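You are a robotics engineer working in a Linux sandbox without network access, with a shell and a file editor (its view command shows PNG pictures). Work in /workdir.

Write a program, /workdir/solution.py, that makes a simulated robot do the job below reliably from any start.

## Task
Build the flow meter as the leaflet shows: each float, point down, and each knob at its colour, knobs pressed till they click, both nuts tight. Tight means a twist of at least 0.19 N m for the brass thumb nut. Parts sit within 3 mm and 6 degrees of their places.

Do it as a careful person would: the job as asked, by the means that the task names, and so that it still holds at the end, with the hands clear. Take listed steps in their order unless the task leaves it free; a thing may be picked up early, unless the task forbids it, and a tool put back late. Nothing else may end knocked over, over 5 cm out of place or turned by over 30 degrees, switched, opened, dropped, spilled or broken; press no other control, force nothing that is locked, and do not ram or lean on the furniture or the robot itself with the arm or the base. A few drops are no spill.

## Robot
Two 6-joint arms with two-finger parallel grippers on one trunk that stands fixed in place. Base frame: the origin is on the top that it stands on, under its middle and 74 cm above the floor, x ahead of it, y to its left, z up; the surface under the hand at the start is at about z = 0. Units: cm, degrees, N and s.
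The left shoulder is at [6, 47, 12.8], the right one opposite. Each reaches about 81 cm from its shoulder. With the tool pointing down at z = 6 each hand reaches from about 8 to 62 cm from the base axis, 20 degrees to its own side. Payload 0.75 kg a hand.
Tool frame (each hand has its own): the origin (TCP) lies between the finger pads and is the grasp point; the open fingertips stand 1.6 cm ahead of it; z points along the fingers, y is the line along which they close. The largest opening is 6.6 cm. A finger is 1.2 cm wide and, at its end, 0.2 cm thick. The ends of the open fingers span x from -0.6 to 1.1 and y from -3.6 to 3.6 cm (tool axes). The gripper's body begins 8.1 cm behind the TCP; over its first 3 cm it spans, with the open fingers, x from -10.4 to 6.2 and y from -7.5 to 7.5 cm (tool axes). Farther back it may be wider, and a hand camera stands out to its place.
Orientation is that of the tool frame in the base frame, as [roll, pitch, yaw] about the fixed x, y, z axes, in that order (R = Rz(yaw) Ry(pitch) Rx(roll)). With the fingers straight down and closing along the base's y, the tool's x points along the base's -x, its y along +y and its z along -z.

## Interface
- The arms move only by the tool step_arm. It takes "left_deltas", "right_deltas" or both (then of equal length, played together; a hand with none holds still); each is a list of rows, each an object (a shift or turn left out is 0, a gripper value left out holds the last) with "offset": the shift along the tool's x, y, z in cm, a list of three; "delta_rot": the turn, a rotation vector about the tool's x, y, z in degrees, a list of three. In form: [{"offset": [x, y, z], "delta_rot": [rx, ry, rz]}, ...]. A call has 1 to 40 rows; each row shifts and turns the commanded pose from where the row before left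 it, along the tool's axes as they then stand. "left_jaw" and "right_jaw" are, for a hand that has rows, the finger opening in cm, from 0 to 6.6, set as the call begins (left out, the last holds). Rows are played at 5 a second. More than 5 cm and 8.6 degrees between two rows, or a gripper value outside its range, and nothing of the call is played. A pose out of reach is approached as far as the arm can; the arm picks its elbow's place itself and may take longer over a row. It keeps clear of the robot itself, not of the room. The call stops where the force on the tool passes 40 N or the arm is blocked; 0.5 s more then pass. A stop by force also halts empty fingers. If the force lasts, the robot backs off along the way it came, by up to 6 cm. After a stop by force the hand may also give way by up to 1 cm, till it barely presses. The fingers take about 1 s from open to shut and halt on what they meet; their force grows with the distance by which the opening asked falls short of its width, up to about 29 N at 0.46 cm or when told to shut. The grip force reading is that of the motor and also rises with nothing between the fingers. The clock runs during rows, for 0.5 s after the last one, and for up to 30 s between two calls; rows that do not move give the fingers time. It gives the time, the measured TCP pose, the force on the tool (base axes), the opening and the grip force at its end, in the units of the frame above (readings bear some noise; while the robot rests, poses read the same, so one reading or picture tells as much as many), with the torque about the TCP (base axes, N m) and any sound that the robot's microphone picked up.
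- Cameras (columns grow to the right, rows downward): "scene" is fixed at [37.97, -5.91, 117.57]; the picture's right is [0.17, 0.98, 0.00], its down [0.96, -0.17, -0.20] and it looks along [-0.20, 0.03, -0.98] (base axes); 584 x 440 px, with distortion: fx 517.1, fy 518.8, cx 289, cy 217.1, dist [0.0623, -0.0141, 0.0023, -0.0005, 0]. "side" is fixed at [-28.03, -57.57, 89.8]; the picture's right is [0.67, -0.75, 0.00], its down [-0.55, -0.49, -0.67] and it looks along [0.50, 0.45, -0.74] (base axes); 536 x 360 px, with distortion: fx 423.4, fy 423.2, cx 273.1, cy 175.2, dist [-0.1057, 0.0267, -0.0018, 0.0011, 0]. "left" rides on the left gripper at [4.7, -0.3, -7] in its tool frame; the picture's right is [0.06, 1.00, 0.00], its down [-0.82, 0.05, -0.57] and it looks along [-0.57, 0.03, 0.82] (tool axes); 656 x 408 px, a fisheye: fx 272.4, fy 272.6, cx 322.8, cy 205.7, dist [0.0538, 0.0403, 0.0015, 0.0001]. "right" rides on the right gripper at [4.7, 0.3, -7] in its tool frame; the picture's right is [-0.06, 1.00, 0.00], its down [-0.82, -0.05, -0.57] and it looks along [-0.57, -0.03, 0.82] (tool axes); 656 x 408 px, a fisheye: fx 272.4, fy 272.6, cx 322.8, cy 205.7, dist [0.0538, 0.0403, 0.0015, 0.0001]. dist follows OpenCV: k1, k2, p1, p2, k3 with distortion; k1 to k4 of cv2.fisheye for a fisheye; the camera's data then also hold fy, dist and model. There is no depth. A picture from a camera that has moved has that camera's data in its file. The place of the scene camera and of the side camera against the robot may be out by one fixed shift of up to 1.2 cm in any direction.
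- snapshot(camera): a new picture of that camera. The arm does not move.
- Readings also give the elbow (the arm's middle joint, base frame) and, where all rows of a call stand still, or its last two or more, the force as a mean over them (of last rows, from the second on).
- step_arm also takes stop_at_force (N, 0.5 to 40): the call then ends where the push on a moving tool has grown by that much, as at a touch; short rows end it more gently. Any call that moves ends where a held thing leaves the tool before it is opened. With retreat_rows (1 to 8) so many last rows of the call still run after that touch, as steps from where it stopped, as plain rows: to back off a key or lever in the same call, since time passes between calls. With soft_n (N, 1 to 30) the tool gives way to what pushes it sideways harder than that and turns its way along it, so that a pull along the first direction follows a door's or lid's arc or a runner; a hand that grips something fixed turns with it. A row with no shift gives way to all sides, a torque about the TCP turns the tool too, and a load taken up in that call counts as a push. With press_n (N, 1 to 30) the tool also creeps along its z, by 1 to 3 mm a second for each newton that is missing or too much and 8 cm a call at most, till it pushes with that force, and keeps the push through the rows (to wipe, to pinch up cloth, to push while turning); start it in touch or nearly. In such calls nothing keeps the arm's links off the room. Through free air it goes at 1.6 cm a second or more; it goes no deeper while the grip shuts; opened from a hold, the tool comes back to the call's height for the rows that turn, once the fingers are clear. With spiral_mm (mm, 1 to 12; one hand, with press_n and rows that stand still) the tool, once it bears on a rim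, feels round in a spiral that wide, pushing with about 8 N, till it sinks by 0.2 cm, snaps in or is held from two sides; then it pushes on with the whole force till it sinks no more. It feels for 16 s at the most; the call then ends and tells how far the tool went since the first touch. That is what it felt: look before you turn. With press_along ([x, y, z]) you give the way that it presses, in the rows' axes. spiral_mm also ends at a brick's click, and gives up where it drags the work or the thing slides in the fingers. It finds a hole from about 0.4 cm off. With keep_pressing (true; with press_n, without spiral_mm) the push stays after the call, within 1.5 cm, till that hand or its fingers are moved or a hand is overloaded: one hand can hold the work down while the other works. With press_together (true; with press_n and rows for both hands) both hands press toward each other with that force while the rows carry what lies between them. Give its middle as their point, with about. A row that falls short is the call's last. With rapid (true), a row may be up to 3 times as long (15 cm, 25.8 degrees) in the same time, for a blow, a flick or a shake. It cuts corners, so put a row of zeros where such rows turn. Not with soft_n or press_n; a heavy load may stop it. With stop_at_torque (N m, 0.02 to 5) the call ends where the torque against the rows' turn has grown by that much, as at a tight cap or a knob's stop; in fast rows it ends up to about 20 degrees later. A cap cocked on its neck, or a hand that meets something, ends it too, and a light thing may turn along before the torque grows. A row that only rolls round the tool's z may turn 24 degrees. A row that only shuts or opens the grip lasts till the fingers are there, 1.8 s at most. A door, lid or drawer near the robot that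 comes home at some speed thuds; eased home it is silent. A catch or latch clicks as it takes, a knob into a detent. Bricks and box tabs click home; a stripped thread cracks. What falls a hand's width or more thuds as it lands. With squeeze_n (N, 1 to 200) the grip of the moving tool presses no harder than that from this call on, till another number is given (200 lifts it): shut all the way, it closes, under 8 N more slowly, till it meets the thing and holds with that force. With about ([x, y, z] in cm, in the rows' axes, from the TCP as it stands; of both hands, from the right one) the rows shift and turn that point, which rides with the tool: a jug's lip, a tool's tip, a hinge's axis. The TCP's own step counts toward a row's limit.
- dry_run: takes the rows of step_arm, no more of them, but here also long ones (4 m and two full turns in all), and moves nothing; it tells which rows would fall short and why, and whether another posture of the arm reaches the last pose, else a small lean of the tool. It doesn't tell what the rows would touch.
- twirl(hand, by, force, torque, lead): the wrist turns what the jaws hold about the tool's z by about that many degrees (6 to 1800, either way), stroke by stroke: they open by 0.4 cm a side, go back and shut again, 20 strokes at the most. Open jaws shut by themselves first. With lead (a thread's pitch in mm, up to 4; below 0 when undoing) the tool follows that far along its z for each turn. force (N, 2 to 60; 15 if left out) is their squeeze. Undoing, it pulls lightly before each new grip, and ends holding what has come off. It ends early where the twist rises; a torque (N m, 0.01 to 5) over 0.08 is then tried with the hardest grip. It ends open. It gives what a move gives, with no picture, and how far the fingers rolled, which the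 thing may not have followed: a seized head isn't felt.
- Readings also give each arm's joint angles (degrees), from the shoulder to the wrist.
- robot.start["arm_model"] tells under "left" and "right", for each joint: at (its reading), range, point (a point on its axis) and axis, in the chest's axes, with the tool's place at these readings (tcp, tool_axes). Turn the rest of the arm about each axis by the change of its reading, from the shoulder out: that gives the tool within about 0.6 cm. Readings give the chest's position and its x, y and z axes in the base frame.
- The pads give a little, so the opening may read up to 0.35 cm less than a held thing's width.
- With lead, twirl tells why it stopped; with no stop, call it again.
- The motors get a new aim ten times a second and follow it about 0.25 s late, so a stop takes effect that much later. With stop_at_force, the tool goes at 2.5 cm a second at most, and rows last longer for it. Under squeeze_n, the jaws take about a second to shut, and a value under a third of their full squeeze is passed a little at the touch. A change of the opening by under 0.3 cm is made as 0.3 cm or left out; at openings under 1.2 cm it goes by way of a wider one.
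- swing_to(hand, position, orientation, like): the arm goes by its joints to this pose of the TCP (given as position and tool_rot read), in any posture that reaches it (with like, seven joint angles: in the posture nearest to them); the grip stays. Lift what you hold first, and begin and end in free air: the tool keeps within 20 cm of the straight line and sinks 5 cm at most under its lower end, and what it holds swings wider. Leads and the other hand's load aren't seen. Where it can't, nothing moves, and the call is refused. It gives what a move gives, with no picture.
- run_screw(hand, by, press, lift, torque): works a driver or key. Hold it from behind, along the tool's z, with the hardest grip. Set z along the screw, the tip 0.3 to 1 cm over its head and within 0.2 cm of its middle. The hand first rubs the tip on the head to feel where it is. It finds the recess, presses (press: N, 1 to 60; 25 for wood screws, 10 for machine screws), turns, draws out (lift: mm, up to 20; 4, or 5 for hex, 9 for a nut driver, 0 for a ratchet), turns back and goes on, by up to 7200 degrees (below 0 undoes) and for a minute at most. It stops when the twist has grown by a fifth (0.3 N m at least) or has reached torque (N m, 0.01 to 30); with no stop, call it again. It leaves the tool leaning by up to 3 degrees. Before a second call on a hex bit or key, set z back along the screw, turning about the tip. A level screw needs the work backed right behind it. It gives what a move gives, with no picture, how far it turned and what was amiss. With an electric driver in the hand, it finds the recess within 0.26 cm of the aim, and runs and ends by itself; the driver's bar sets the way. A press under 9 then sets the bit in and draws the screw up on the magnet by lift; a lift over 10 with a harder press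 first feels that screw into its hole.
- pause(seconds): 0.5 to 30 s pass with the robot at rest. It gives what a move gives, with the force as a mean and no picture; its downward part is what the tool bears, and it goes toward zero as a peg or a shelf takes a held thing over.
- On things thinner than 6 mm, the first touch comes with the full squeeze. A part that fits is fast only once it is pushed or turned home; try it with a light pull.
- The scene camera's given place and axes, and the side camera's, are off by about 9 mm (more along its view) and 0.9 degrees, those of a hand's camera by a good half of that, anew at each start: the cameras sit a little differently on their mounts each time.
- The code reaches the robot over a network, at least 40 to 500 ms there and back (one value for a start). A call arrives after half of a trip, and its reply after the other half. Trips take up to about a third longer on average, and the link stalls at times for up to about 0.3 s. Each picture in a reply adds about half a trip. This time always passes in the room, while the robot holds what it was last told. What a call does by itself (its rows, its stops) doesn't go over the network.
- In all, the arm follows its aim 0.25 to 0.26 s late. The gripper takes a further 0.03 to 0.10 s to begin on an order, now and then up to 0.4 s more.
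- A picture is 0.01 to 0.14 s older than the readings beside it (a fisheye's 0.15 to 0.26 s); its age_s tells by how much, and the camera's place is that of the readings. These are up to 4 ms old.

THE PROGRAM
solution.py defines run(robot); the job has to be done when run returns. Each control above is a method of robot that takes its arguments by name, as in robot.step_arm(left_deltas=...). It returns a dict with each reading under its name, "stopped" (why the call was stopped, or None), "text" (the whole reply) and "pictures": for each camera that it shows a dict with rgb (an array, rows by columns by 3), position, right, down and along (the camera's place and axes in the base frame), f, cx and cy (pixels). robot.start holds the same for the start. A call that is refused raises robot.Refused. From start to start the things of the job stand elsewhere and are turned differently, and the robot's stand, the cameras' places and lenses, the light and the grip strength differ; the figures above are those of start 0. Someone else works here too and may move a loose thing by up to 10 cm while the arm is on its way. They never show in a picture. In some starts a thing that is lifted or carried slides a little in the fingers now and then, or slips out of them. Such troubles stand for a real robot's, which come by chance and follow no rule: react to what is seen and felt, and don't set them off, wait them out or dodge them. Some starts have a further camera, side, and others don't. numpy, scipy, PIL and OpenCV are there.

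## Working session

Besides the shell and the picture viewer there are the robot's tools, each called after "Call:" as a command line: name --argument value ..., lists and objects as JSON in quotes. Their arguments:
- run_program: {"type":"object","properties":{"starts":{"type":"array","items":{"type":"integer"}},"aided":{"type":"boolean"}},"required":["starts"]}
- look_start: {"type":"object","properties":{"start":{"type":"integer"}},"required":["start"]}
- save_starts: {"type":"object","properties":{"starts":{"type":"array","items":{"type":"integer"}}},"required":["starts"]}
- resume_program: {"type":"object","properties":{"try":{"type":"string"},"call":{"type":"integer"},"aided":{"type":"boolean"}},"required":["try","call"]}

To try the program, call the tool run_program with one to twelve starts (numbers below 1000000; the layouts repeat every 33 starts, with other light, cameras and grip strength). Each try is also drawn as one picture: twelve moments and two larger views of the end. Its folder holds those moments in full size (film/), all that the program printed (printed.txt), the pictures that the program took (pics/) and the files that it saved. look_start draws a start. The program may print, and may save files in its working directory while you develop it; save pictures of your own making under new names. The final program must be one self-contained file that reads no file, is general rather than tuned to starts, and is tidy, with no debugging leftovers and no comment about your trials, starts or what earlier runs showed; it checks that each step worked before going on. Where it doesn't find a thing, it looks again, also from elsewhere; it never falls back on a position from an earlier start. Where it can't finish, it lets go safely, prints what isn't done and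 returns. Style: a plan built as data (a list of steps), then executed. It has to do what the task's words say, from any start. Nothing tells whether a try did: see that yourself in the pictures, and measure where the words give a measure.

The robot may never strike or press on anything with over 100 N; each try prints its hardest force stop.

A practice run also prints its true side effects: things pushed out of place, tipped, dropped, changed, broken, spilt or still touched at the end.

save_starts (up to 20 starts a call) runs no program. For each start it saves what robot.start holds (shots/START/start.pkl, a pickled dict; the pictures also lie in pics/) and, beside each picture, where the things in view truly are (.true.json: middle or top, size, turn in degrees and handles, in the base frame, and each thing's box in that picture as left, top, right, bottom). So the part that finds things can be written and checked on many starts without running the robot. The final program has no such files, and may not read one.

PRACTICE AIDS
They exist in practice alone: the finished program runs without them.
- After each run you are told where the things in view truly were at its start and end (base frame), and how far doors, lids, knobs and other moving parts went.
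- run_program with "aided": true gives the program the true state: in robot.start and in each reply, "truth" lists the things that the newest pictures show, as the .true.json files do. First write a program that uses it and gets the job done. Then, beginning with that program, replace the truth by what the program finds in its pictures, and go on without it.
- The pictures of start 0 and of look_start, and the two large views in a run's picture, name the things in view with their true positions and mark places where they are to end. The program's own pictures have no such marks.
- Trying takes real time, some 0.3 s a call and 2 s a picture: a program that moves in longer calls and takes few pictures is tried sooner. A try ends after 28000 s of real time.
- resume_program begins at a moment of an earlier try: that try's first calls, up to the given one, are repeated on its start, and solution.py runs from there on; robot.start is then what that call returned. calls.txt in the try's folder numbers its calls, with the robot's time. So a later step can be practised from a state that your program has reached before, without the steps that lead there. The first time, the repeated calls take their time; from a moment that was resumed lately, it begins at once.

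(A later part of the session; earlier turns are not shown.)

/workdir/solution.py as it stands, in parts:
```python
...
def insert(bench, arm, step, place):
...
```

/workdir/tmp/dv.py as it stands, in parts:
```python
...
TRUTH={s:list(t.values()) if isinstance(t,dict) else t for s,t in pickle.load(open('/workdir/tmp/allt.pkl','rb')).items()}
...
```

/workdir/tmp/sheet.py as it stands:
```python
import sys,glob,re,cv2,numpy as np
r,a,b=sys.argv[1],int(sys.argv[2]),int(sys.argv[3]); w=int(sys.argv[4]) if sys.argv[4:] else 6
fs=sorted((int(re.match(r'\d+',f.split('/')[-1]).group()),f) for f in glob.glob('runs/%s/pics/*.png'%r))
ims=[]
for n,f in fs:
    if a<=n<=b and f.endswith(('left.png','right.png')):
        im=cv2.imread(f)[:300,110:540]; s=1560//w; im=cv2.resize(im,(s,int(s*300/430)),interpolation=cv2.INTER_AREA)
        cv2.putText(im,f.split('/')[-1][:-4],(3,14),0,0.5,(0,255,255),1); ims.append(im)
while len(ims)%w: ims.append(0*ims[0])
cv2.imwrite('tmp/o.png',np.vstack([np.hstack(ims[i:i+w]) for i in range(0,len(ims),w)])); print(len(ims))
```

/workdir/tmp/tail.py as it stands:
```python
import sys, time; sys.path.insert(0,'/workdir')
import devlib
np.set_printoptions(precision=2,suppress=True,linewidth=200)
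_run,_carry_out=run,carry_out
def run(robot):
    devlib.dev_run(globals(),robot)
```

```bash
cd /workdir && sed -n 745,801p solution.py; sed -n 805,828p solution.py; sed -n 1288,1358p solution.py; cat build.py; cat tmp/ed.py; ls tmp | tr '\n' ' '
```

```text
    + [post(0, y, 0.3, DECK, ROD_TOP) for y in (ROD_Y, -ROD_Y)],
    np.vstack(
        [ring(KNOB_X, y, KNOB_DECK, radius, side * PAINTS[colour])
         for colour, y in COLOUR_Y.items() for radius, side in ((1.482, 1), (1.093, -1))]
        + [ring(0, y, DECK, 1.421, PAINTS[colour]) for colour, y in COLOUR_Y.items()]
        + [rectangle(-2, 2.805, -9.778, 9.778, DECK, BRIGHT),
           line((-6.183, -6.8, KNOB_DECK), (-6.183, 6.8, KNOB_DECK), -X, BRIGHT, 20)]
        + [line((-5.9, s * 7.16, KNOB_DECK), (-2.6, s * 7.16, KNOB_DECK), s * Y, BRIGHT, 6) for s in (1, -1)]))
METER_BLOCKS = Shape("meter without its foot plate", METER.solids[1:])

FINGERS = Shape("open fingers", [], np.vstack([
    line(np.multiply(a, mirror), np.multiply(b, mirror), np.multiply(outward, mirror), -BRIGHT, count)
    for mirror in ((1, 1, 1), (1, -1, 1)) for a, b, outward, count in (
        ((0.70, 3.293, 1.5), (0.01, 3.290, 1.5), (0, -1, 0.3), 8),
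        ((0.926, 3.658, 1.2), (1.544, 4.906, -1.8), (1, 0.3, 0.3), 18),
        ((-0.218, 3.321, 1.2), (-1.933, 3.800, -3.5), (-0.3, -1, 0), 18))]))

LEAFLET = Shape("leaflet", [block(0.55 * z - 0.2, 18, -21.4, 21.4, z, z + 3) for z in range(0, 27, 3)])

TUBE_RACK = Shape("tube rack", [block(-7.8, 2.2, -8.2, 8.2, 0, 2.4, 0.6)], np.vstack(
    [rectangle(-7.81, 2.21, -8.21, 8.21, 2.4, WHITE, 0.8)]
    + [ring(-5.8, y, 2.4, 0.685, -BRIGHT, 14) for y in (5.5, 0, -5.5)]))
SLEEVE_RACK = Shape("sleeve rack", [block(-5, 5, -10.4, 10.4, 0, 2.2, 0.6)], np.vstack(
    [rectangle(-5.01, 5.01, -10.42, 10.42, 2.2, WHITE, 0.8)]
    + [ring(-3.22, y, 2.2, 0.7, -BRIGHT, 14) for y in (4.4, 0, -4.4)]))

KNOBS = {colour: turned(colour + " knob", [(0, 1), (1.66, 1), (1.8, 0.86)], paint, colour, [1.1, 0.7],
                        [ring(0, 0, 0, 0.33, -BRIGHT, 20)])
         for colour, paint in PAINTS.items()}
FLOATS = {colour: turned(colour + " float", [(0, 0.23), (0.5, 0.625), (2.13, 0.625), (2.2, 0.58)], paint, colour,
                         [1.85, 1.2, 0.85], [ring(0, 0, 0, 0.23, BRIGHT, 12)])
          for colour, paint in PAINTS.items()}
STOPPER = turned("stopper", [(0, 0.67), (0.85, 0.67), (0.85, 1.15), (1.7, 1.15), (1.7, 0.43), (4.15, 0.42), (4.6, 0.32)],
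                 WHITE, "light", [1.4, 3.3])
NUT = turned("nut", [(0, 0.57), (0.45, 0.57), (0.45, 0.97), (1.4, 0.97)], PAINTS["yellow"], "yellow", [1.0, 0.65],
             [ring(0, 0, z, radius, paint, count) for z, radius, paint, count in (
                 (1.4, 0.32, -BRIGHT, 16), (1.4, 0.97, PAINTS["yellow"], 30), (0.45, 0.97, PAINTS["yellow"], 30),
                 (0, 0.34, -BRIGHT, 16), (0, 0.57, BRIGHT, 16))])
SLEEVE = turned("sleeve", [(0, 0.65), (8.5, 0.65)], ANY, "light", [6.7], [ring(0, 0, 8.5, 0.31, -BRIGHT, 12)], clarity=0.8)
TUBE = turned("tube", [(0, 1), (9, 1)], ANY, "light", [7.6],
              [band(2, 1.02, 6), band(4.5, 1.02, 10), band(7, 1.02, 24), ring(0, 0, 9, 0.71, -BRIGHT, 20)],
              is_clear=True, clarity=0.48)
PLATE = Shape("backing plate", [block(-0.2, 0.2, -7, 7, 0, 9.4)], paint=ANY, tint="light", clarity=0.65,
              holds=tuple((0, y, 7.9) for y in (-5.5, -3.6, -2, -1.3, -0.7, 0, 0.7, 1.3, 2, 3.6, 5.5)))
BAR = Shape("head bar", [block(-2.2, 2.2, -9.8, 9.8, 0, 1.6)],
            np.vstack([ring(0, y, 1.6, 0.54, -BRIGHT, 12) for y in COLOUR_Y.values()]
                      + [ring(0, y, 1.6, 0.37, -BRIGHT, 10) for y in (ROD_Y, -ROD_Y)]),
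            -BRIGHT, "dark", ((0, 0, 1.0),))

# What the racks always hold, and the holes in which a small part may stand.
RACKED = {TUBE_RACK: [(TUBE, flat(0, y, 0.6)) for y in (5.5, 0, -5.5)],
          SLEEVE_RACK: [(SLEEVE, flat(0, y, 0.65)) for y in (8.8, -8.8)] + [(PLATE, flat(3.8, 0, 0.6))]}
HOLES = {TUBE_RACK: [(shape, flat(-5.8, y, 1.5)) for y in (5.5, 0, -5.5) for shape in FLOATS.values()],
         SLEEVE_RACK: [(STOPPER, flat(-3.2, y, 1.35)) for y in (4.4, 0, -4.4)]}
LOOSE = [*KNOBS.values(), *FLOATS.values(), STOPPER, STOPPER, STOPPER, NUT, NUT]


class Fit:
    pose: np.ndarray
    information: np.ndarray
    support: float
    count: float

    @property
    def score(self):
        """The share of the edges that were found, less where they are few."""
        return self.support * self.count / (self.count + 10)

    @property
    def evidence(self):
        """The number of edges that were found, less a share of those that were looked for."""
        return self.count * (1 - 0.4 / max(self.support, 1e-6))


UNSEEN = Fit(pose(), np.zeros((6, 6)), 0.0, 0.0)


def best_of(fits):
    return max(fits, key=lambda found: found.score, default=UNSEEN)


class Bench:
    """The two arms, and what is known of the things round them."""

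    def __init__(self, robot):
        self.robot = robot
        self.arms = [Arm(robot, side) for side in ("left", "right")]
        self.fixed, self.unseen = furniture(self.arms), unseen(self.arms)
        self.things = list(UNEXPLORED)
        self.meter = None
        self.chance = np.random.default_rng(0)

    def other(self, arm):
        return self.arms[1 - self.arms.index(arm)]

    def look(self, arm):
        arm.rest()
        self.other(arm).read(arm.reply)
        return View(self.robot.snapshot(camera=arm.side)["pictures"][arm.side], arm)

    def standing(self, *left_out):
        return [thing for thing in self.things if thing.state not in ("held", "missing") and thing not in left_out]

    def held(self, *arms):
        return [Thing(arm.load.part.shape, arm.pose @ arm.load.pose) for arm in arms if arm.load]

    def space(self, arm, balls, left_out=(), idle=None, added=()):
        """The arm's room; idle gives the other arm's joint angles, if not those that it has now."""
        other = self.other(arm)
        middles, radii = arm_balls(other, other.joints if idle is None else idle, COARSE_HAND)
        bulk = Thing(Shape("arm", [post(x, y, r, z - r, z + r) for (x, y, z), r in zip(middles, radii)]), pose())
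        return Space(arm, solids_of([*self.fixed, bulk, *self.held(other), *self.standing(*left_out), *added]), balls)

    def balls(self, arm):
        """Balls in the tool's frame that fill the hand and what it holds."""
        held = [filling(arm.load.part.shape, arm.load.pose)] if arm.load else []
        return np.vstack([hand_balls(arm.opening), *held])

    def way(self, arm, goal, jaw=None):
        """A free way for the arm, with what it holds, to these joint angles; empty if there is none."""
        balls = self.balls(arm) if jaw is None else np.vstack([self.balls(arm), hand_balls(jaw)])
        return self.space(arm, balls, added=[self.unseen]).route(arm.joints, goal)

    def gap(self, arm, balls):
        return self.space(arm, balls).clearance([arm.joints])[0]

    def rise(self, arm, least=1.0, jaw=0):
        """Lifts the hand till it is clear, with what it holds or at another opening; near its foot, outward too."""
        outward = unit((arm.pose[:3, 3] - arm.shoulder) * [1, 1, 0]) * (room_at_foot(arm, arm.joints) < 0)
        tools = pose(np.arange(least, 16, 0.5)[:, None] * (Z + 0.4 * outward)) @ arm.pose
        q = arm.joints_for(tools)
        balls = np.vstack([self.balls(arm), hand_balls(arm.opening if arm.load else jaw)])
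        gaps = np.where(arm.leeway(q) > 2, self.space(arm, balls, added=[self.unseen]).clearance(q), -9)
        if gaps.max() > -9:
            enough = min(gaps.max() - 0.01, 2.0 if arm.load else 1.0)
            arm.slide(tools[np.argmax(gaps > enough)], learn=0)

    def travel(self, arm, *goals, jaw=None):
        """Takes the arm to the first of these sets of joint angles to which it finds a way."""
        if jaw is not None and jaw > arm.opening + 0.3 and self.gap(arm, hand_balls(jaw)) < 0.5:
            self.rise(arm, 0.5, jaw)
        for goal in goals:
            way = self.way(arm, goal, jaw)
            if way:
                return arm.follow(way, jaw, eased=True)
        raise Trouble(f"the {arm.side} arm finds no free way")

    def park(self, arm):
        if np.abs(arm.joints - parked(arm)).max() > 4:
            self.travel(arm, parked(arm), jaw=WIDE_OPEN)


import glob,sys,re
src=''.join(open(f).read() for f in sorted(glob.glob('/workdir/src/*.py')))
open('/workdir/core.py','w').write(src)
if 'dev' in sys.argv: open('/workdir/solution.py','w').write(src+'\n\n'+open('/workdir/tmp/tail.py').read())
if 'final' in sys.argv:
    src=re.sub(r'\n\ndef log\(.*\n.*\n','',src)
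    src=re.sub(r'\n\ndef report\(.*\n(    .*\n)+','',src)
    src=re.sub(r' *for .*:\n *log\(.*\n(?! {8,})','',src)
    src=re.sub(r'(?m)^ *(log|report)\(.*\n','',src)
    compile(src,'solution.py','exec'); open('/workdir/solution.py','w').write(src)
def sub(p,*pairs):
    s=open('/workdir/src/'+p.removesuffix('.py')+'.py').read()
    for a,b in zip(pairs[::2],pairs[1::2]):
        assert a in s,(p,a); s=s.replace(a,b)
    open('/workdir/src/'+p.removesuffix('.py')+'.py','w').write(s)
def cut(p,a,b,new):
    s=open('/workdir/src/'+p.removesuffix('.py')+'.py').read(); i=s.index(a); j=s.index(b,i) if b else len(s); open('/workdir/src/'+p.removesuffix('.py')+'.py','w').write(s[:i]+new+s[j:])
```

```bash
cd /workdir; cat tmp/fake.py; sed -n '/^class View/,/^def sample/p' solution.py | head -70; sed -n '/^def nearest_views/,/^$/p' solution.py; sed -n 925,940p solution.py; grep -n "find_slab" src/*.py
```

```text
# views from the pictures of a final-build run (no readings): the mount comes from the fingers
from dv import *
import glob,json,re,types,copy
class FV(View):
    def __init__(s,p,arm,opening):
        d=json.load(open(p[:-4]+'.json')); d['rgb']=np.ascontiguousarray(cv2.imread(p)[:,:,::-1]); s.lens,s.rgb,s.arm,s.opening,s.given=d,d['rgb'],arm,opening,camera_pose(d); s.read_joints=s.known=None; s.path=p
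    @property
    def tool(s): return s.given@inverse(s.arm.mount)
    @property
    def camera(s): return s.given
def fake_arm(r,side):
    st,_=load('runs/036_start226') if not hasattr(fake_arm,'st') else (fake_arm.st,0); fake_arm.st=st
    a=Arm(St(st),side); P=sorted([p for p in glob.glob(r+'/pics/*_%s.png'%side) if '000_' not in p],key=lambda p:int(p.split('/')[-1].split('_')[0]))
    V=[FV(p,a,6.6) for p in P[2:10:2]]
    for v in V: v.given=V[0].given
    a.mount=mount_from_fingers(a,V); return a
def load_tb():
    names={v.name:v for v in shapes_of(core)}
    class U(pickle.Unpickler):
        def persistent_load(s,k): return names[k]
    import devlib; devlib._G.update(vars(core))
    return U(open('tmp/tb.pkl','rb')).load()
class View:
    """One picture, with the arm that carried the camera, if any."""

    def __init__(self, picture, arm=None):
        self.lens, self.arm = picture, arm
        self.rgb = picture["rgb"]
        self.given, self.known = camera_pose(picture), (None, None)
        if arm:
            self.read_joints, self.opening = arm.joints - arm.offsets, arm.opening

    @cached_property
    def grain(self):
        """The covariance of the colours' slope from pixel to pixel where the picture is plain."""
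        image = cv2.blur(cv2.GaussianBlur(self.rgb.astype(np.float32), (0, 0), 0.65), (1, 3))
        slopes = np.gradient(image, axis=1)[::3, ::3][self.rgb[::3, ::3, 1] > 60]
        size = norm(slopes, axis=1)
        return np.cov(slopes[size < 2.5 * np.median(size)].T)

    @cached_property
    def blurred(self):
        return cv2.GaussianBlur(self.rgb, (0, 0), 1.0)

    @property
    def tool(self):
        if self.known[0] is not self.arm.offsets:
            self.known = self.arm.offsets, self.arm.tool_at(self.read_joints + self.arm.offsets)
        return self.known[1]

    @property
    def camera(self):
        return self.tool @ self.arm.mount if self.arm else self.given

    def pixels(self, points):
        """Where points, given in the camera's frame, lie in the picture."""
        x, y, z = np.moveaxis(points, -1, 0)
        k = [float(value) for value in self.lens["dist"]]
        if self.lens["model"] == "fisheye":
            r = np.hypot(x, y) + 1e-9
            t = np.minimum(np.arctan2(r, z), 1.7)
            scale = t * (1 + t * t * (k[0] + t * t * (k[1] + t * t * (k[2] + t * t * k[3])))) / r
            a, b = x * scale, y * scale
        else:
            x, y = np.clip(x / np.maximum(z, 1e-3), -1.2, 1.2), np.clip(y / np.maximum(z, 1e-3), -1.2, 1.2)
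            r2 = x * x + y * y
            scale = np.polyval([k[4], k[1], k[0], 1], r2)
            a = x * scale + 2 * k[2] * x * y + k[3] * (r2 + 2 * x * x)
            b = y * scale + 2 * k[3] * x * y + k[2] * (r2 + 2 * y * y)
        return np.stack([self.lens["f"] * a + self.lens["cx"], self.lens["fy"] * b + self.lens["cy"]], -1)

    def project(self, points):
        return self.pixels(apply(inverse(self.camera), points))

    def within(self, uv, border=4):
        """Whether pixels lie in the picture and, for a fisheye, in its lit circle."""
        height, width = self.rgb.shape[:2]
        u, v = np.moveaxis(uv, -1, 0)
        inside = (u > border) & (u < width - 1 - border) & (v > border) & (v < height - 1 - border)
        if self.lens["model"] == "fisheye":
            inside &= np.hypot(u - self.lens["cx"], v - self.lens["cy"]) < 1.12 * self.lens["f"]
        return inside

    def behind_fingers(self, points, margin):
        """Whether the arm's own fingers hide points given in the camera's frame."""
        far = norm(points, axis=-1, keepdims=True)
        steps = np.minimum(np.arange(2.0, 13.0, 0.2), far - 0.15)
        x, y, z = np.moveaxis(apply(self.arm.mount, (points / far)[..., None, :] * steps[..., None]), -1, 0)
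        low, high, inner, outer = finger_section(z)
        y = np.abs(y) - self.opening / 2
        return ((z < FINGERTIP + margin) & (x > low - margin) & (x < high + margin)
                & (y > inner - margin) & (y < outer + margin)).any(-1)
def nearest_views(views, point, count):
    """The views that show a point largest and most centrally."""
    def drawback(view):
        ray = apply(inverse(view.camera), point)
        blocked = not view.within(view.pixels(ray), 12) or view.behind_fingers(ray[None], 0.1)[0]
        return norm(ray) * (2 - unit(ray)[2]) + 100 * blocked

def sights_of(shape, where, views, hiders):
    sights = [(view, view.camera, visible_edges(shape, where, view, hiders)) for view in views]
    return [sight for sight in sights if len(sight[2]) > 3]


def fit(shape, guess, views, spread, hiders=None, tries=0):
    """The pose of a thing, known beforehand within a spread (see play_of)."""
    sights = sights_of(shape, guess, views, hiders)
    if not sights:
        return UNSEEN
    starts = [guess, *likely_poses(sights, guess, spread, tries)[0][:3]] if tries else [guess]
    best = max((refine(start, sights, guess, spread, (5, 3, 2)) for start in starts), key=lambda f: f.count)
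    sights = sights_of(shape, best.pose, views, hiders)
    return refine(best.pose, sights, guess, spread, (2.5, 1.6, 1.6)) if sights else UNSEEN


src/65_survey.py:52:def find_slab(survey, shape, tint):
src/65_survey.py:86:    racks = [find_slab(survey, shape, "light") for shape in RACKED]
src/65_survey.py:111:        found = find_slab(survey, rack.shape, "light")
src/65_survey.py:124:        found = find_slab(survey, BAR, "dark")
```

```bash
cd /workdir && sed -n '/^class Arm/,/def send/p' solution.py | head -120; sed -n '/^def sighting/,/^# ---/p' solution.py; cat tmp/dv.py; nproc; ls shots | tr '\n' ' '
```

```text
class Arm:
    """One arm with its gripper and camera.

    The joints' readings are off by constant offsets, and the shoulder is not
    quite where it is said to be; the calibration finds both. joints and pose
    are the corrected ones, and so are all goals.
    """

    def __init__(self, robot, side):
        self.robot, self.side = robot, side
        start = robot.start
        self.shoulder = np.add(start["arm_model"][side]["point"][1], start["chest position"])
        self.outward = np.sign(self.shoulder[1])
        self.offsets, self.misplaced, self.sag = np.zeros(6), pose(), np.zeros(6)
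        self.sounds = []
        self.read(start)
        self.given_mount = inverse(self.reading) @ camera_pose(start["pictures"][side])
        self.mount, self.seen_mount = self.given_mount, None
        self.command = self.reading
        self.jaw = self.opening
        self.load = None

    def links(self, q):
        """The elbow's and the wrist's places and the tool's pose at these joint angles."""
        q = np.moveaxis(np.asarray(q, float), -1, 0)
        upper = turn(Z, q[0]) @ turn(Y, q[1])
        fore = upper @ turn(Y, q[2] - 90)
        tool = fore @ turn(X, q[3]) @ turn(Y, q[4]) @ turn(X, q[5]) @ turn(Y, 90)
        elbow = self.shoulder + upper @ UPPER_ARM
        wrist = elbow + FOREARM * fore[..., 0]
        tool = pose(wrist + HAND * tool[..., 2], tool)
        return apply(self.misplaced, elbow), apply(self.misplaced, wrist), self.misplaced @ tool

    def tool_at(self, q):
        return self.links(q)[2]

    def joints_for(self, tool, spare=0.05):
        """Joint angles, elbow up, for tool poses; NaN where the arm has not this much length to spare."""
        tool = inverse(self.misplaced) @ tool
        x, y, z = np.moveaxis(tool[..., :3, 3] - HAND * tool[..., :3, 2] - self.shoulder, -1, 0)
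        far, upper = np.sqrt(x * x + y * y + z * z), norm(UPPER_ARM)
        short = far > upper + FOREARM - spare
        at_shoulder = np.arccos(np.clip((upper**2 + far**2 - FOREARM**2) / (2 * upper * far), -1, 1))
        at_elbow = np.arccos(np.clip((upper**2 + FOREARM**2 - far**2) / (2 * upper * FOREARM), -1, 1))
        crank = np.arctan2(UPPER_ARM[0], UPPER_ARM[2])
        a, b, c = np.degrees([np.arctan2(y, x), np.arctan2(np.hypot(x, y), z) - at_shoulder - crank,
                              np.pi - at_elbow + crank])
        M = np.swapaxes(turn(Z, a) @ turn(Y, b + c - 90), -1, -2) @ tool[..., :3, :3] @ turn(Y, -90)
        d, e, f = np.degrees([np.arctan2(M[..., 1, 0], -M[..., 2, 0]), np.arccos(np.clip(M[..., 0, 0], -1, 1)),
                              np.arctan2(M[..., 0, 1], M[..., 0, 2])])
        return np.where(short[..., None], np.nan, np.stack([a, b, c, d, e, f], -1))

    def leeway(self, q):
        """How far joint angles are from the nearest end of their range; below 0 out of reach."""
        return np.nan_to_num(np.minimum(q - JOINT_LOW, JOINT_HIGH - q).min(-1), nan=-99)

    def read(self, reply):
        side = self.side
        R = Rotation.from_euler("xyz", reply[side + "_tool_rot"], degrees=True).as_matrix()
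        self.reading = pose(reply[side + "_position"], R)
        self.opening = reply[side + "_grip_width"]
        self.reply = reply
        self.sounds += [line for line in reply["text"].splitlines() if line.startswith("heard")]

    def corrected(self, reading):
        """The true joint angles at a pose as the robot reads it."""
        return self.joints_for(self.misplaced @ reading, -np.inf) + self.offsets

    def as_read(self, q):
        return inverse(self.misplaced) @ self.tool_at(np.asarray(q) - self.offsets)

    @property
    def joints(self):
        return self.corrected(self.reading)

    @property
    def pose(self):
        return self.tool_at(self.joints)

    def divide(self, path, step, angle, eased=False):
        """The path from its first set of joint angles on, in legs of at most this step and angle."""
        if not np.isfinite(path).all():
            raise Trouble(f"the {self.side} arm is too short")
        legs = []
        for a, b in zip(path, path[1:]):
            poses = self.tool_at(np.linspace(a, b, 7))
            moves = 6 * twist_of(inverse(poses[:-1]) @ poses[1:])
            count = max(norm(moves[:, :3], axis=1).max() / step, norm(moves[:, 3:], axis=1).max() / angle,
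                        np.abs(b - a).max() / angle)
            parts = np.linspace(0, 1, int(1.5 * count + 3 if eased else count + 2))[1:, None]
            legs += list(a + (b - a) * (parts**2 * (3 - 2 * parts) if eased else parts))
        return np.array(legs)

    def rows(self, poses):
        """Rows that lead through these poses, to two decimals as the robot takes them, and the pose at their end."""
        rows, here = [], self.command
        for goal in poses:
            step = np.round(twist_of(inverse(here) @ goal), 2)
            rows.append({"offset": step[:3].tolist(), "delta_rot": step[3:].tolist()})
            here = here @ twist(step)
        return {self.side + "_deltas": rows}, here

    def can_reach(self, path):
        """Whether the robot itself finds that the arm can take these joint angles in turn."""
        rows = self.rows(self.as_read(self.divide([self.joints, *path], 15, 30)))[0]
        return "fall short" not in self.robot.dry_run(**rows)["text"]

    def send(self, goals, jaw=None):
def sighting(view, landmark, found):
    floor = np.diag(np.square([0.02, 0.02, 0.02, 0.08, 0.08, 0.08]))
    information = found.information @ np.linalg.inv(np.eye(6) + floor @ found.information)
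    sizes, axes = np.linalg.eigh((information + information.T) / 2)
    return Sighting(view, landmark, inverse(view.camera) @ found.pose, (axes * np.sqrt(np.maximum(sizes, 0))).T)


def mount_from_fingers(arm, views):
    """The camera's pose on the gripper, as the open fingers in its pictures show it, or None."""
    still = [copy.copy(view) for view in views]
    for view in still:
        view.read_joints, view.known = views[0].read_joints, views[0].known
    along = unit(arm.mount[:3, 3])
    found = max((fit(FINGERS, still[0].tool @ pose(far * along), still, play_of(0.5, 0.5), tries=4000)
                 for far in (-2, -1, 0, 1, 2)), key=lambda f: f.count)
    found = max(found, fit(FINGERS, found.pose, still, play_of(0.3, 0.5), tries=4000), key=lambda f: f.count)
    return inverse(found.pose) @ still[0].camera if found.support > 0.55 else None


def calibrate(arms, sightings):
    """Finds the arms' errors, the cameras' mounts and the landmarks' poses that agree with the sightings."""
    landmarks = list(dict.fromkeys(s.landmark for s in sightings))
    groups = [[s for s in sightings if s.view.arm is arm] for arm in arms]

    def adopt(values):
        hands, places = values[:18 * len(arms)].reshape(-1, 3, 6), values[18 * len(arms):].reshape(-1, 4)
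        for arm, (offsets, mount, foot) in zip(arms, hands):
            arm.offsets, arm.mount = offsets, arm.given_mount @ twist(mount)
            arm.misplaced = pose(arm.shoulder) @ twist(foot) @ pose(-arm.shoulder)
        for thing, place in zip(landmarks, places):
            thing.pose = flat(*place)
        return hands, places

    def misfit(values):
        hands, places = adopt(values)
        terms = [places[:, 2] / 0.06, (hands / LIKELY_ERRORS).ravel()]
        for arm, group in zip(arms, groups):
            if arm.seen_mount is not None:
                terms.append(twist_of(arm.mount @ inverse(arm.seen_mount)) / [0.08, 0.025, 0.08, 0.4, 0.4, 0.4])
            if group:
                cameras = arm.tool_at(np.array([s.view.read_joints for s in group]) + arm.offsets) @ arm.mount
                seen = cameras @ np.array([s.pose for s in group])
                astray = twist_of(inverse(seen) @ np.array([s.landmark.pose for s in group]))
                terms.append((np.array([s.weights for s in group]) @ astray[..., None]).ravel())
        return np.concatenate(terms)

    start = [[*arm.offsets, *twist_of(inverse(arm.given_mount) @ arm.mount),
              *twist_of(pose(-arm.shoulder) @ arm.misplaced @ pose(arm.shoulder))] for arm in arms]
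    start += [[*thing.pose[:3, 3], yaw_of(thing.pose)] for thing in landmarks]
    values = np.concatenate(start)
    for width in (300, 100, 30, 10, 5, 3, 3, 3):
        here = misfit(values)
        slopes = np.array([misfit(values + 1e-4 * step) - here for step in np.eye(len(values))]).T / 1e-4
        weights = 1 / np.hypot(1, here / width)
        values -= np.linalg.lstsq(slopes * weights[:, None], here * weights, rcond=None)[0]
    adopt(values)


# ---------------------------------------------------------------- the bench
import sys,pickle,time; sys.path.insert(0,'/workdir'); sys.path.insert(0,'/workdir/tmp')
from core import *
import core; View.known=(None,None)
from devlib import *
from plot import *
np.set_printoptions(precision=2,suppress=True,linewidth=220)
class St:
    def __init__(s,st): s.start=st
def views_of(path):
    st,calls=load(path); A={h:Arm(St(st),h) for h in('left','right')}; V=[]
    for i,(n,kw,r) in enumerate(calls):
        if isinstance(r,str): continue
        if n=='snapshot':
            c=kw['camera']; v=View(r['pictures'][c],A.get(c)); v.call=i+1; v.truth=r.get('truth'); V.append(v)
        elif 'left_position' in r:
            for a in A.values(): a.read(r)
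    return st,A,V
def show(view,items,sc=2,crop=None,hiders=None,gamma=1,label=''):
    im=cv2.resize(np.uint8(255*(view.rgb[:,:,::-1]/255)**gamma),None,fx=sc,fy=sc,interpolation=cv2.INTER_CUBIC); allu=[]
    for (sh,wh),col in zip(items,[(255,0,255),(0,255,255),(255,255,0)]*20):
        e=visible_edges(sh,wh,view,hiders); uv=view.project(apply(wh,e[:,:3])); allu+=list(uv)
        for u in uv: cv2.circle(im,tuple(np.round(((u+.5)*sc-.5)*8).astype(int)),7,col,-1,cv2.LINE_AA,3)
    if crop:
        c=np.mean(allu,0) if allu else np.array(view.rgb.shape[1::-1])/2
        im=cv2.getRectSubPix(im,(int(crop[0]*sc),int(crop[1]*sc)),tuple(np.round(c*sc).tolist()))
    cv2.putText(im,label,(3,14),0,.5,(0,255,255)); return im
TRUTH={s:list(t.values()) if isinstance(t,dict) else t for s,t in pickle.load(open('/workdir/tmp/allt.pkl','rb')).items()}
def shape_fit(model,p,obs,sp,rounds=4,reaches=(4,2.5,1.6,1.6,1.6,1.6,1.6,1.6),own=True,verbose=True):
    """obs: list of groups [prior pose, spread, pose, [(view, world->cam matrix)...]]; model(p,view)->Shape"""
    p=np.array(p,float); p0=p.copy(); n=len(p)
    for rd in range(rounds):
        H=np.diag(1/np.square(sp)); g=H@(p0-p); keep=[]; rs=[]; ws=[]
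        for o in obs:
            JJ=[];rr=[];ww=[]
            for v,C in o[3]:
                tc=C@o[2]; eye=inverse(tc)[:3,3]
                def ed(q):
                    s=model(q,v); return s.edges if s.profile is None else np.vstack([s.edges,s.silhouette(eye)])
                E=ed(p); vis=model(p,v).outline(eye); m=(np.abs(E[:,None,:3]-vis[None,:,:3]).sum(-1)<1e-9).any(1)
                P=apply(tc,E[:,:3]); m&=v.within(v.pixels(P))&(P[:,2]>0)
                if own: m&=~v.behind_fingers(P,0.08)
                if len(o)>4 and o[4] is not None: m&=~hidden(o[4],apply(o[2],E[:,:3]),inverse(C)[:3,3],0.05)
                if m.sum()<5: continue
                e=E[m]; uv,nm=edge_pixels(e,tc,v); off,stg=find_edges(v,uv,nm,e[:,9:],reaches[rd])
                sl=1e3*((v.pixels(apply(tc,e[:,None,:3]+1e-3*np.eye(3)))-uv[:,None])*nm[:,None]).sum(-1)
                Jp=[]
                for i in range(n):
                    E2=ed(p+1e-5*np.eye(n)[i]); Jp.append(((E2[m,:3]-e[:,:3])*sl).sum(1)/1e-5 if len(E2)==len(E) else np.zeros(len(e)))
                JJ.append(np.c_[sl,np.radians(np.cross(e[:,:3],sl)),np.array(Jp).T]); rr.append(off); ww.append(stg/(1+(off/(.5*reaches[rd]))**2)**2)
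            if not JJ: continue
            J=np.vstack(JJ); r=np.concatenate(rr); w=np.concatenate(ww); rs.append(r); ws.append(w); N=J.T@(J*w[:,None]); b=J.T@(w*r)
            Pr=np.diag(1/np.square(np.maximum(o[1],1e-4))); A=N[:6,:6]+Pr; bb=b[:6]-Pr@twist_of(inverse(o[0])@o[2]); B=N[:6,6:]
            H=H+N[6:,6:]-B.T@np.linalg.solve(A,B); g=g+b[6:]-B.T@np.linalg.solve(A,bb); keep.append((o,A,B,bb))
        d=np.linalg.solve(H,g); p=p+d
        for o,A,B,bb in keep: o[2]=o[2]@twist(np.linalg.solve(A,bb-B@d))
        r=np.concatenate(rs); w=np.concatenate(ws)
    if verbose: print('rms',np.sqrt((w*r*r).sum()/w.sum()).round(3),'support',w.mean().round(2),'\np ',p.round(3).tolist(),'\nsd',(.3*np.sqrt(np.diag(np.linalg.inv(H)))).round(3).tolist())
    return p
def old_views(path):
    st,log=pickle.load(open(path+'/log.pkl','rb')); A={h:Arm(St(st),h) for h in('left','right')}; V=[]
    for l in log:
        if l[0]=='pic': A[l[1]].read(l[3]); V.append(View(l[2],A[l[1]]))
    return st,A,V
2
0 1 10 100 101 102 103 104 105 106 107 108 109 11 110 111 112 113 114 115 116 117 118 119 12 13 14 15 16 17 18 19 2 20 21 22 23 24 25 26 27 28 29 3 30 31 32 353 357 362 363 4 5 6 7 8 9 
```

Call:
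save_starts --starts '[404,405,406,407,408,409,410,411,412,413,414,415,416,417,418,419,420,421,422,423]'

```text
shots/404: start.pkl, pics/000_scene.true.json, pics/000_right.true.json, pics/000_left.true.json, pics/000_side.true.json
shots/405: start.pkl, pics/000_scene.true.json, pics/000_right.true.json, pics/000_left.true.json, pics/000_side.true.json
shots/406: start.pkl, pics/000_scene.true.json, pics/000_right.true.json, pics/000_left.true.json, pics/000_side.true.json
shots/407: start.pkl, pics/000_scene.true.json, pics/000_right.true.json, pics/000_left.true.json, pics/000_side.true.json
shots/408: start.pkl, pics/000_scene.true.json, pics/000_right.true.json, pics/000_left.true.json, pics/000_side.true.json
shots/409: start.pkl, pics/000_scene.true.json, pics/000_right.true.json, pics/000_left.true.json, pics/000_side.true.json
shots/410: start.pkl, pics/000_scene.true.json, pics/000_right.true.json, pics/000_left.true.json, pics/000_side.true.json
shots/411: start.pkl, pics/000_scene.true.json, pics/000_right.true.json, pics/000_left.true.json, pics/000_side.true.json
shots/412: start.pkl, pics/000_scene.true.json, pics/000_right.true.json, pics/000_left.true.json, pics/000_side.true.json
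shots/413: start.pkl, pics/000_scene.true.json, pics/000_right.true.json, pics/000_left.true.json, pics/000_side.true.json
shots/414: start.pkl, pics/000_scene.true.json, pics/000_right.true.json, pics/000_left.true.json, pics/000_side.true.json
shots/415: start.pkl, pics/000_scene.true.json, pics/000_right.true.json, pics/000_left.true.json, pics/000_side.true.json
shots/416: start.pkl, pics/000_scene.true.json, pics/000_right.true.json, pics/000_left.true.json, pics/000_side.true.json
shots/417: start.pkl, pics/000_scene.true.json, pics/000_right.true.json, pics/000_left.true.json, pics/000_side.true.json
shots/418: start.pkl, pics/000_scene.true.json, pics/000_right.true.json, pics/000_left.true.json, pics/000_side.true.json
shots/419: start.pkl, pics/000_scene.true.json, pics/000_right.true.json, pics/000_left.true.json, pics/000_side.true.json
shots/420: start.pkl, pics/000_scene.true.json, pics/000_right.true.json, pics/000_left.true.json, pics/000_side.true.json
shots/421: start.pkl, pics/000_scene.true.json, pics/000_right.true.json, pics/000_left.true.json, pics/000_side.true.json
shots/422: start.pkl, pics/000_scene.true.json, pics/000_right.true.json, pics/000_left.true.json, pics/000_side.true.json
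shots/423: start.pkl, pics/000_scene.true.json, pics/000_right.true.json, pics/000_left.true.json, pics/000_side.true.json
```

```bash
cd /workdir && python3 build.py && sed -n '/^def nearest_views/,/^# ---/p' solution.py | head -14; python3 - <<'E'
import sys; sys.path.insert(0,'tmp')
from dv import *
for t in TRUTH[17]: print({k:v for k,v in t.items() if k!='box'}) if 'rack' in str(t.get('name')) or 'sleeve' in str(t.get('name')) else None
E
```

```text
def nearest_views(views, point, count):
    """The views that show a point largest and most centrally."""
    def drawback(view):
        ray = apply(inverse(view.camera), point)
        blocked = not view.within(view.pixels(ray), 12) or view.behind_fingers(ray[None], 0.1)[0]
        return norm(ray) * (2 - unit(ray)[2]) + 100 * blocked

    return sorted(views, key=drawback)[:count]


def sample(image, uv, how=cv2.INTER_LINEAR):
    """The image's values at pixels of any shape."""
    rows = uv.astype(np.float32).reshape(-1, uv.shape[-2], 2)
    values = cv2.remap(image, rows, None, how, borderMode=cv2.BORDER_REPLICATE)
{'name': 'spacer sleeve', 'centre': [33.2, -16.7, 4.9], 'size': [1.3, 1.3, 8.5], 'yaw': -88.0, 'tilt': 0, 'foot_top_z': [0.6, 9.1]}
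{'name': 'spacer sleeve', 'centre': [33.9, -34.3, 4.9], 'size': [1.3, 1.3, 8.5], 'yaw': -88.0, 'tilt': 0, 'foot_top_z': [0.6, 9.1]}
```

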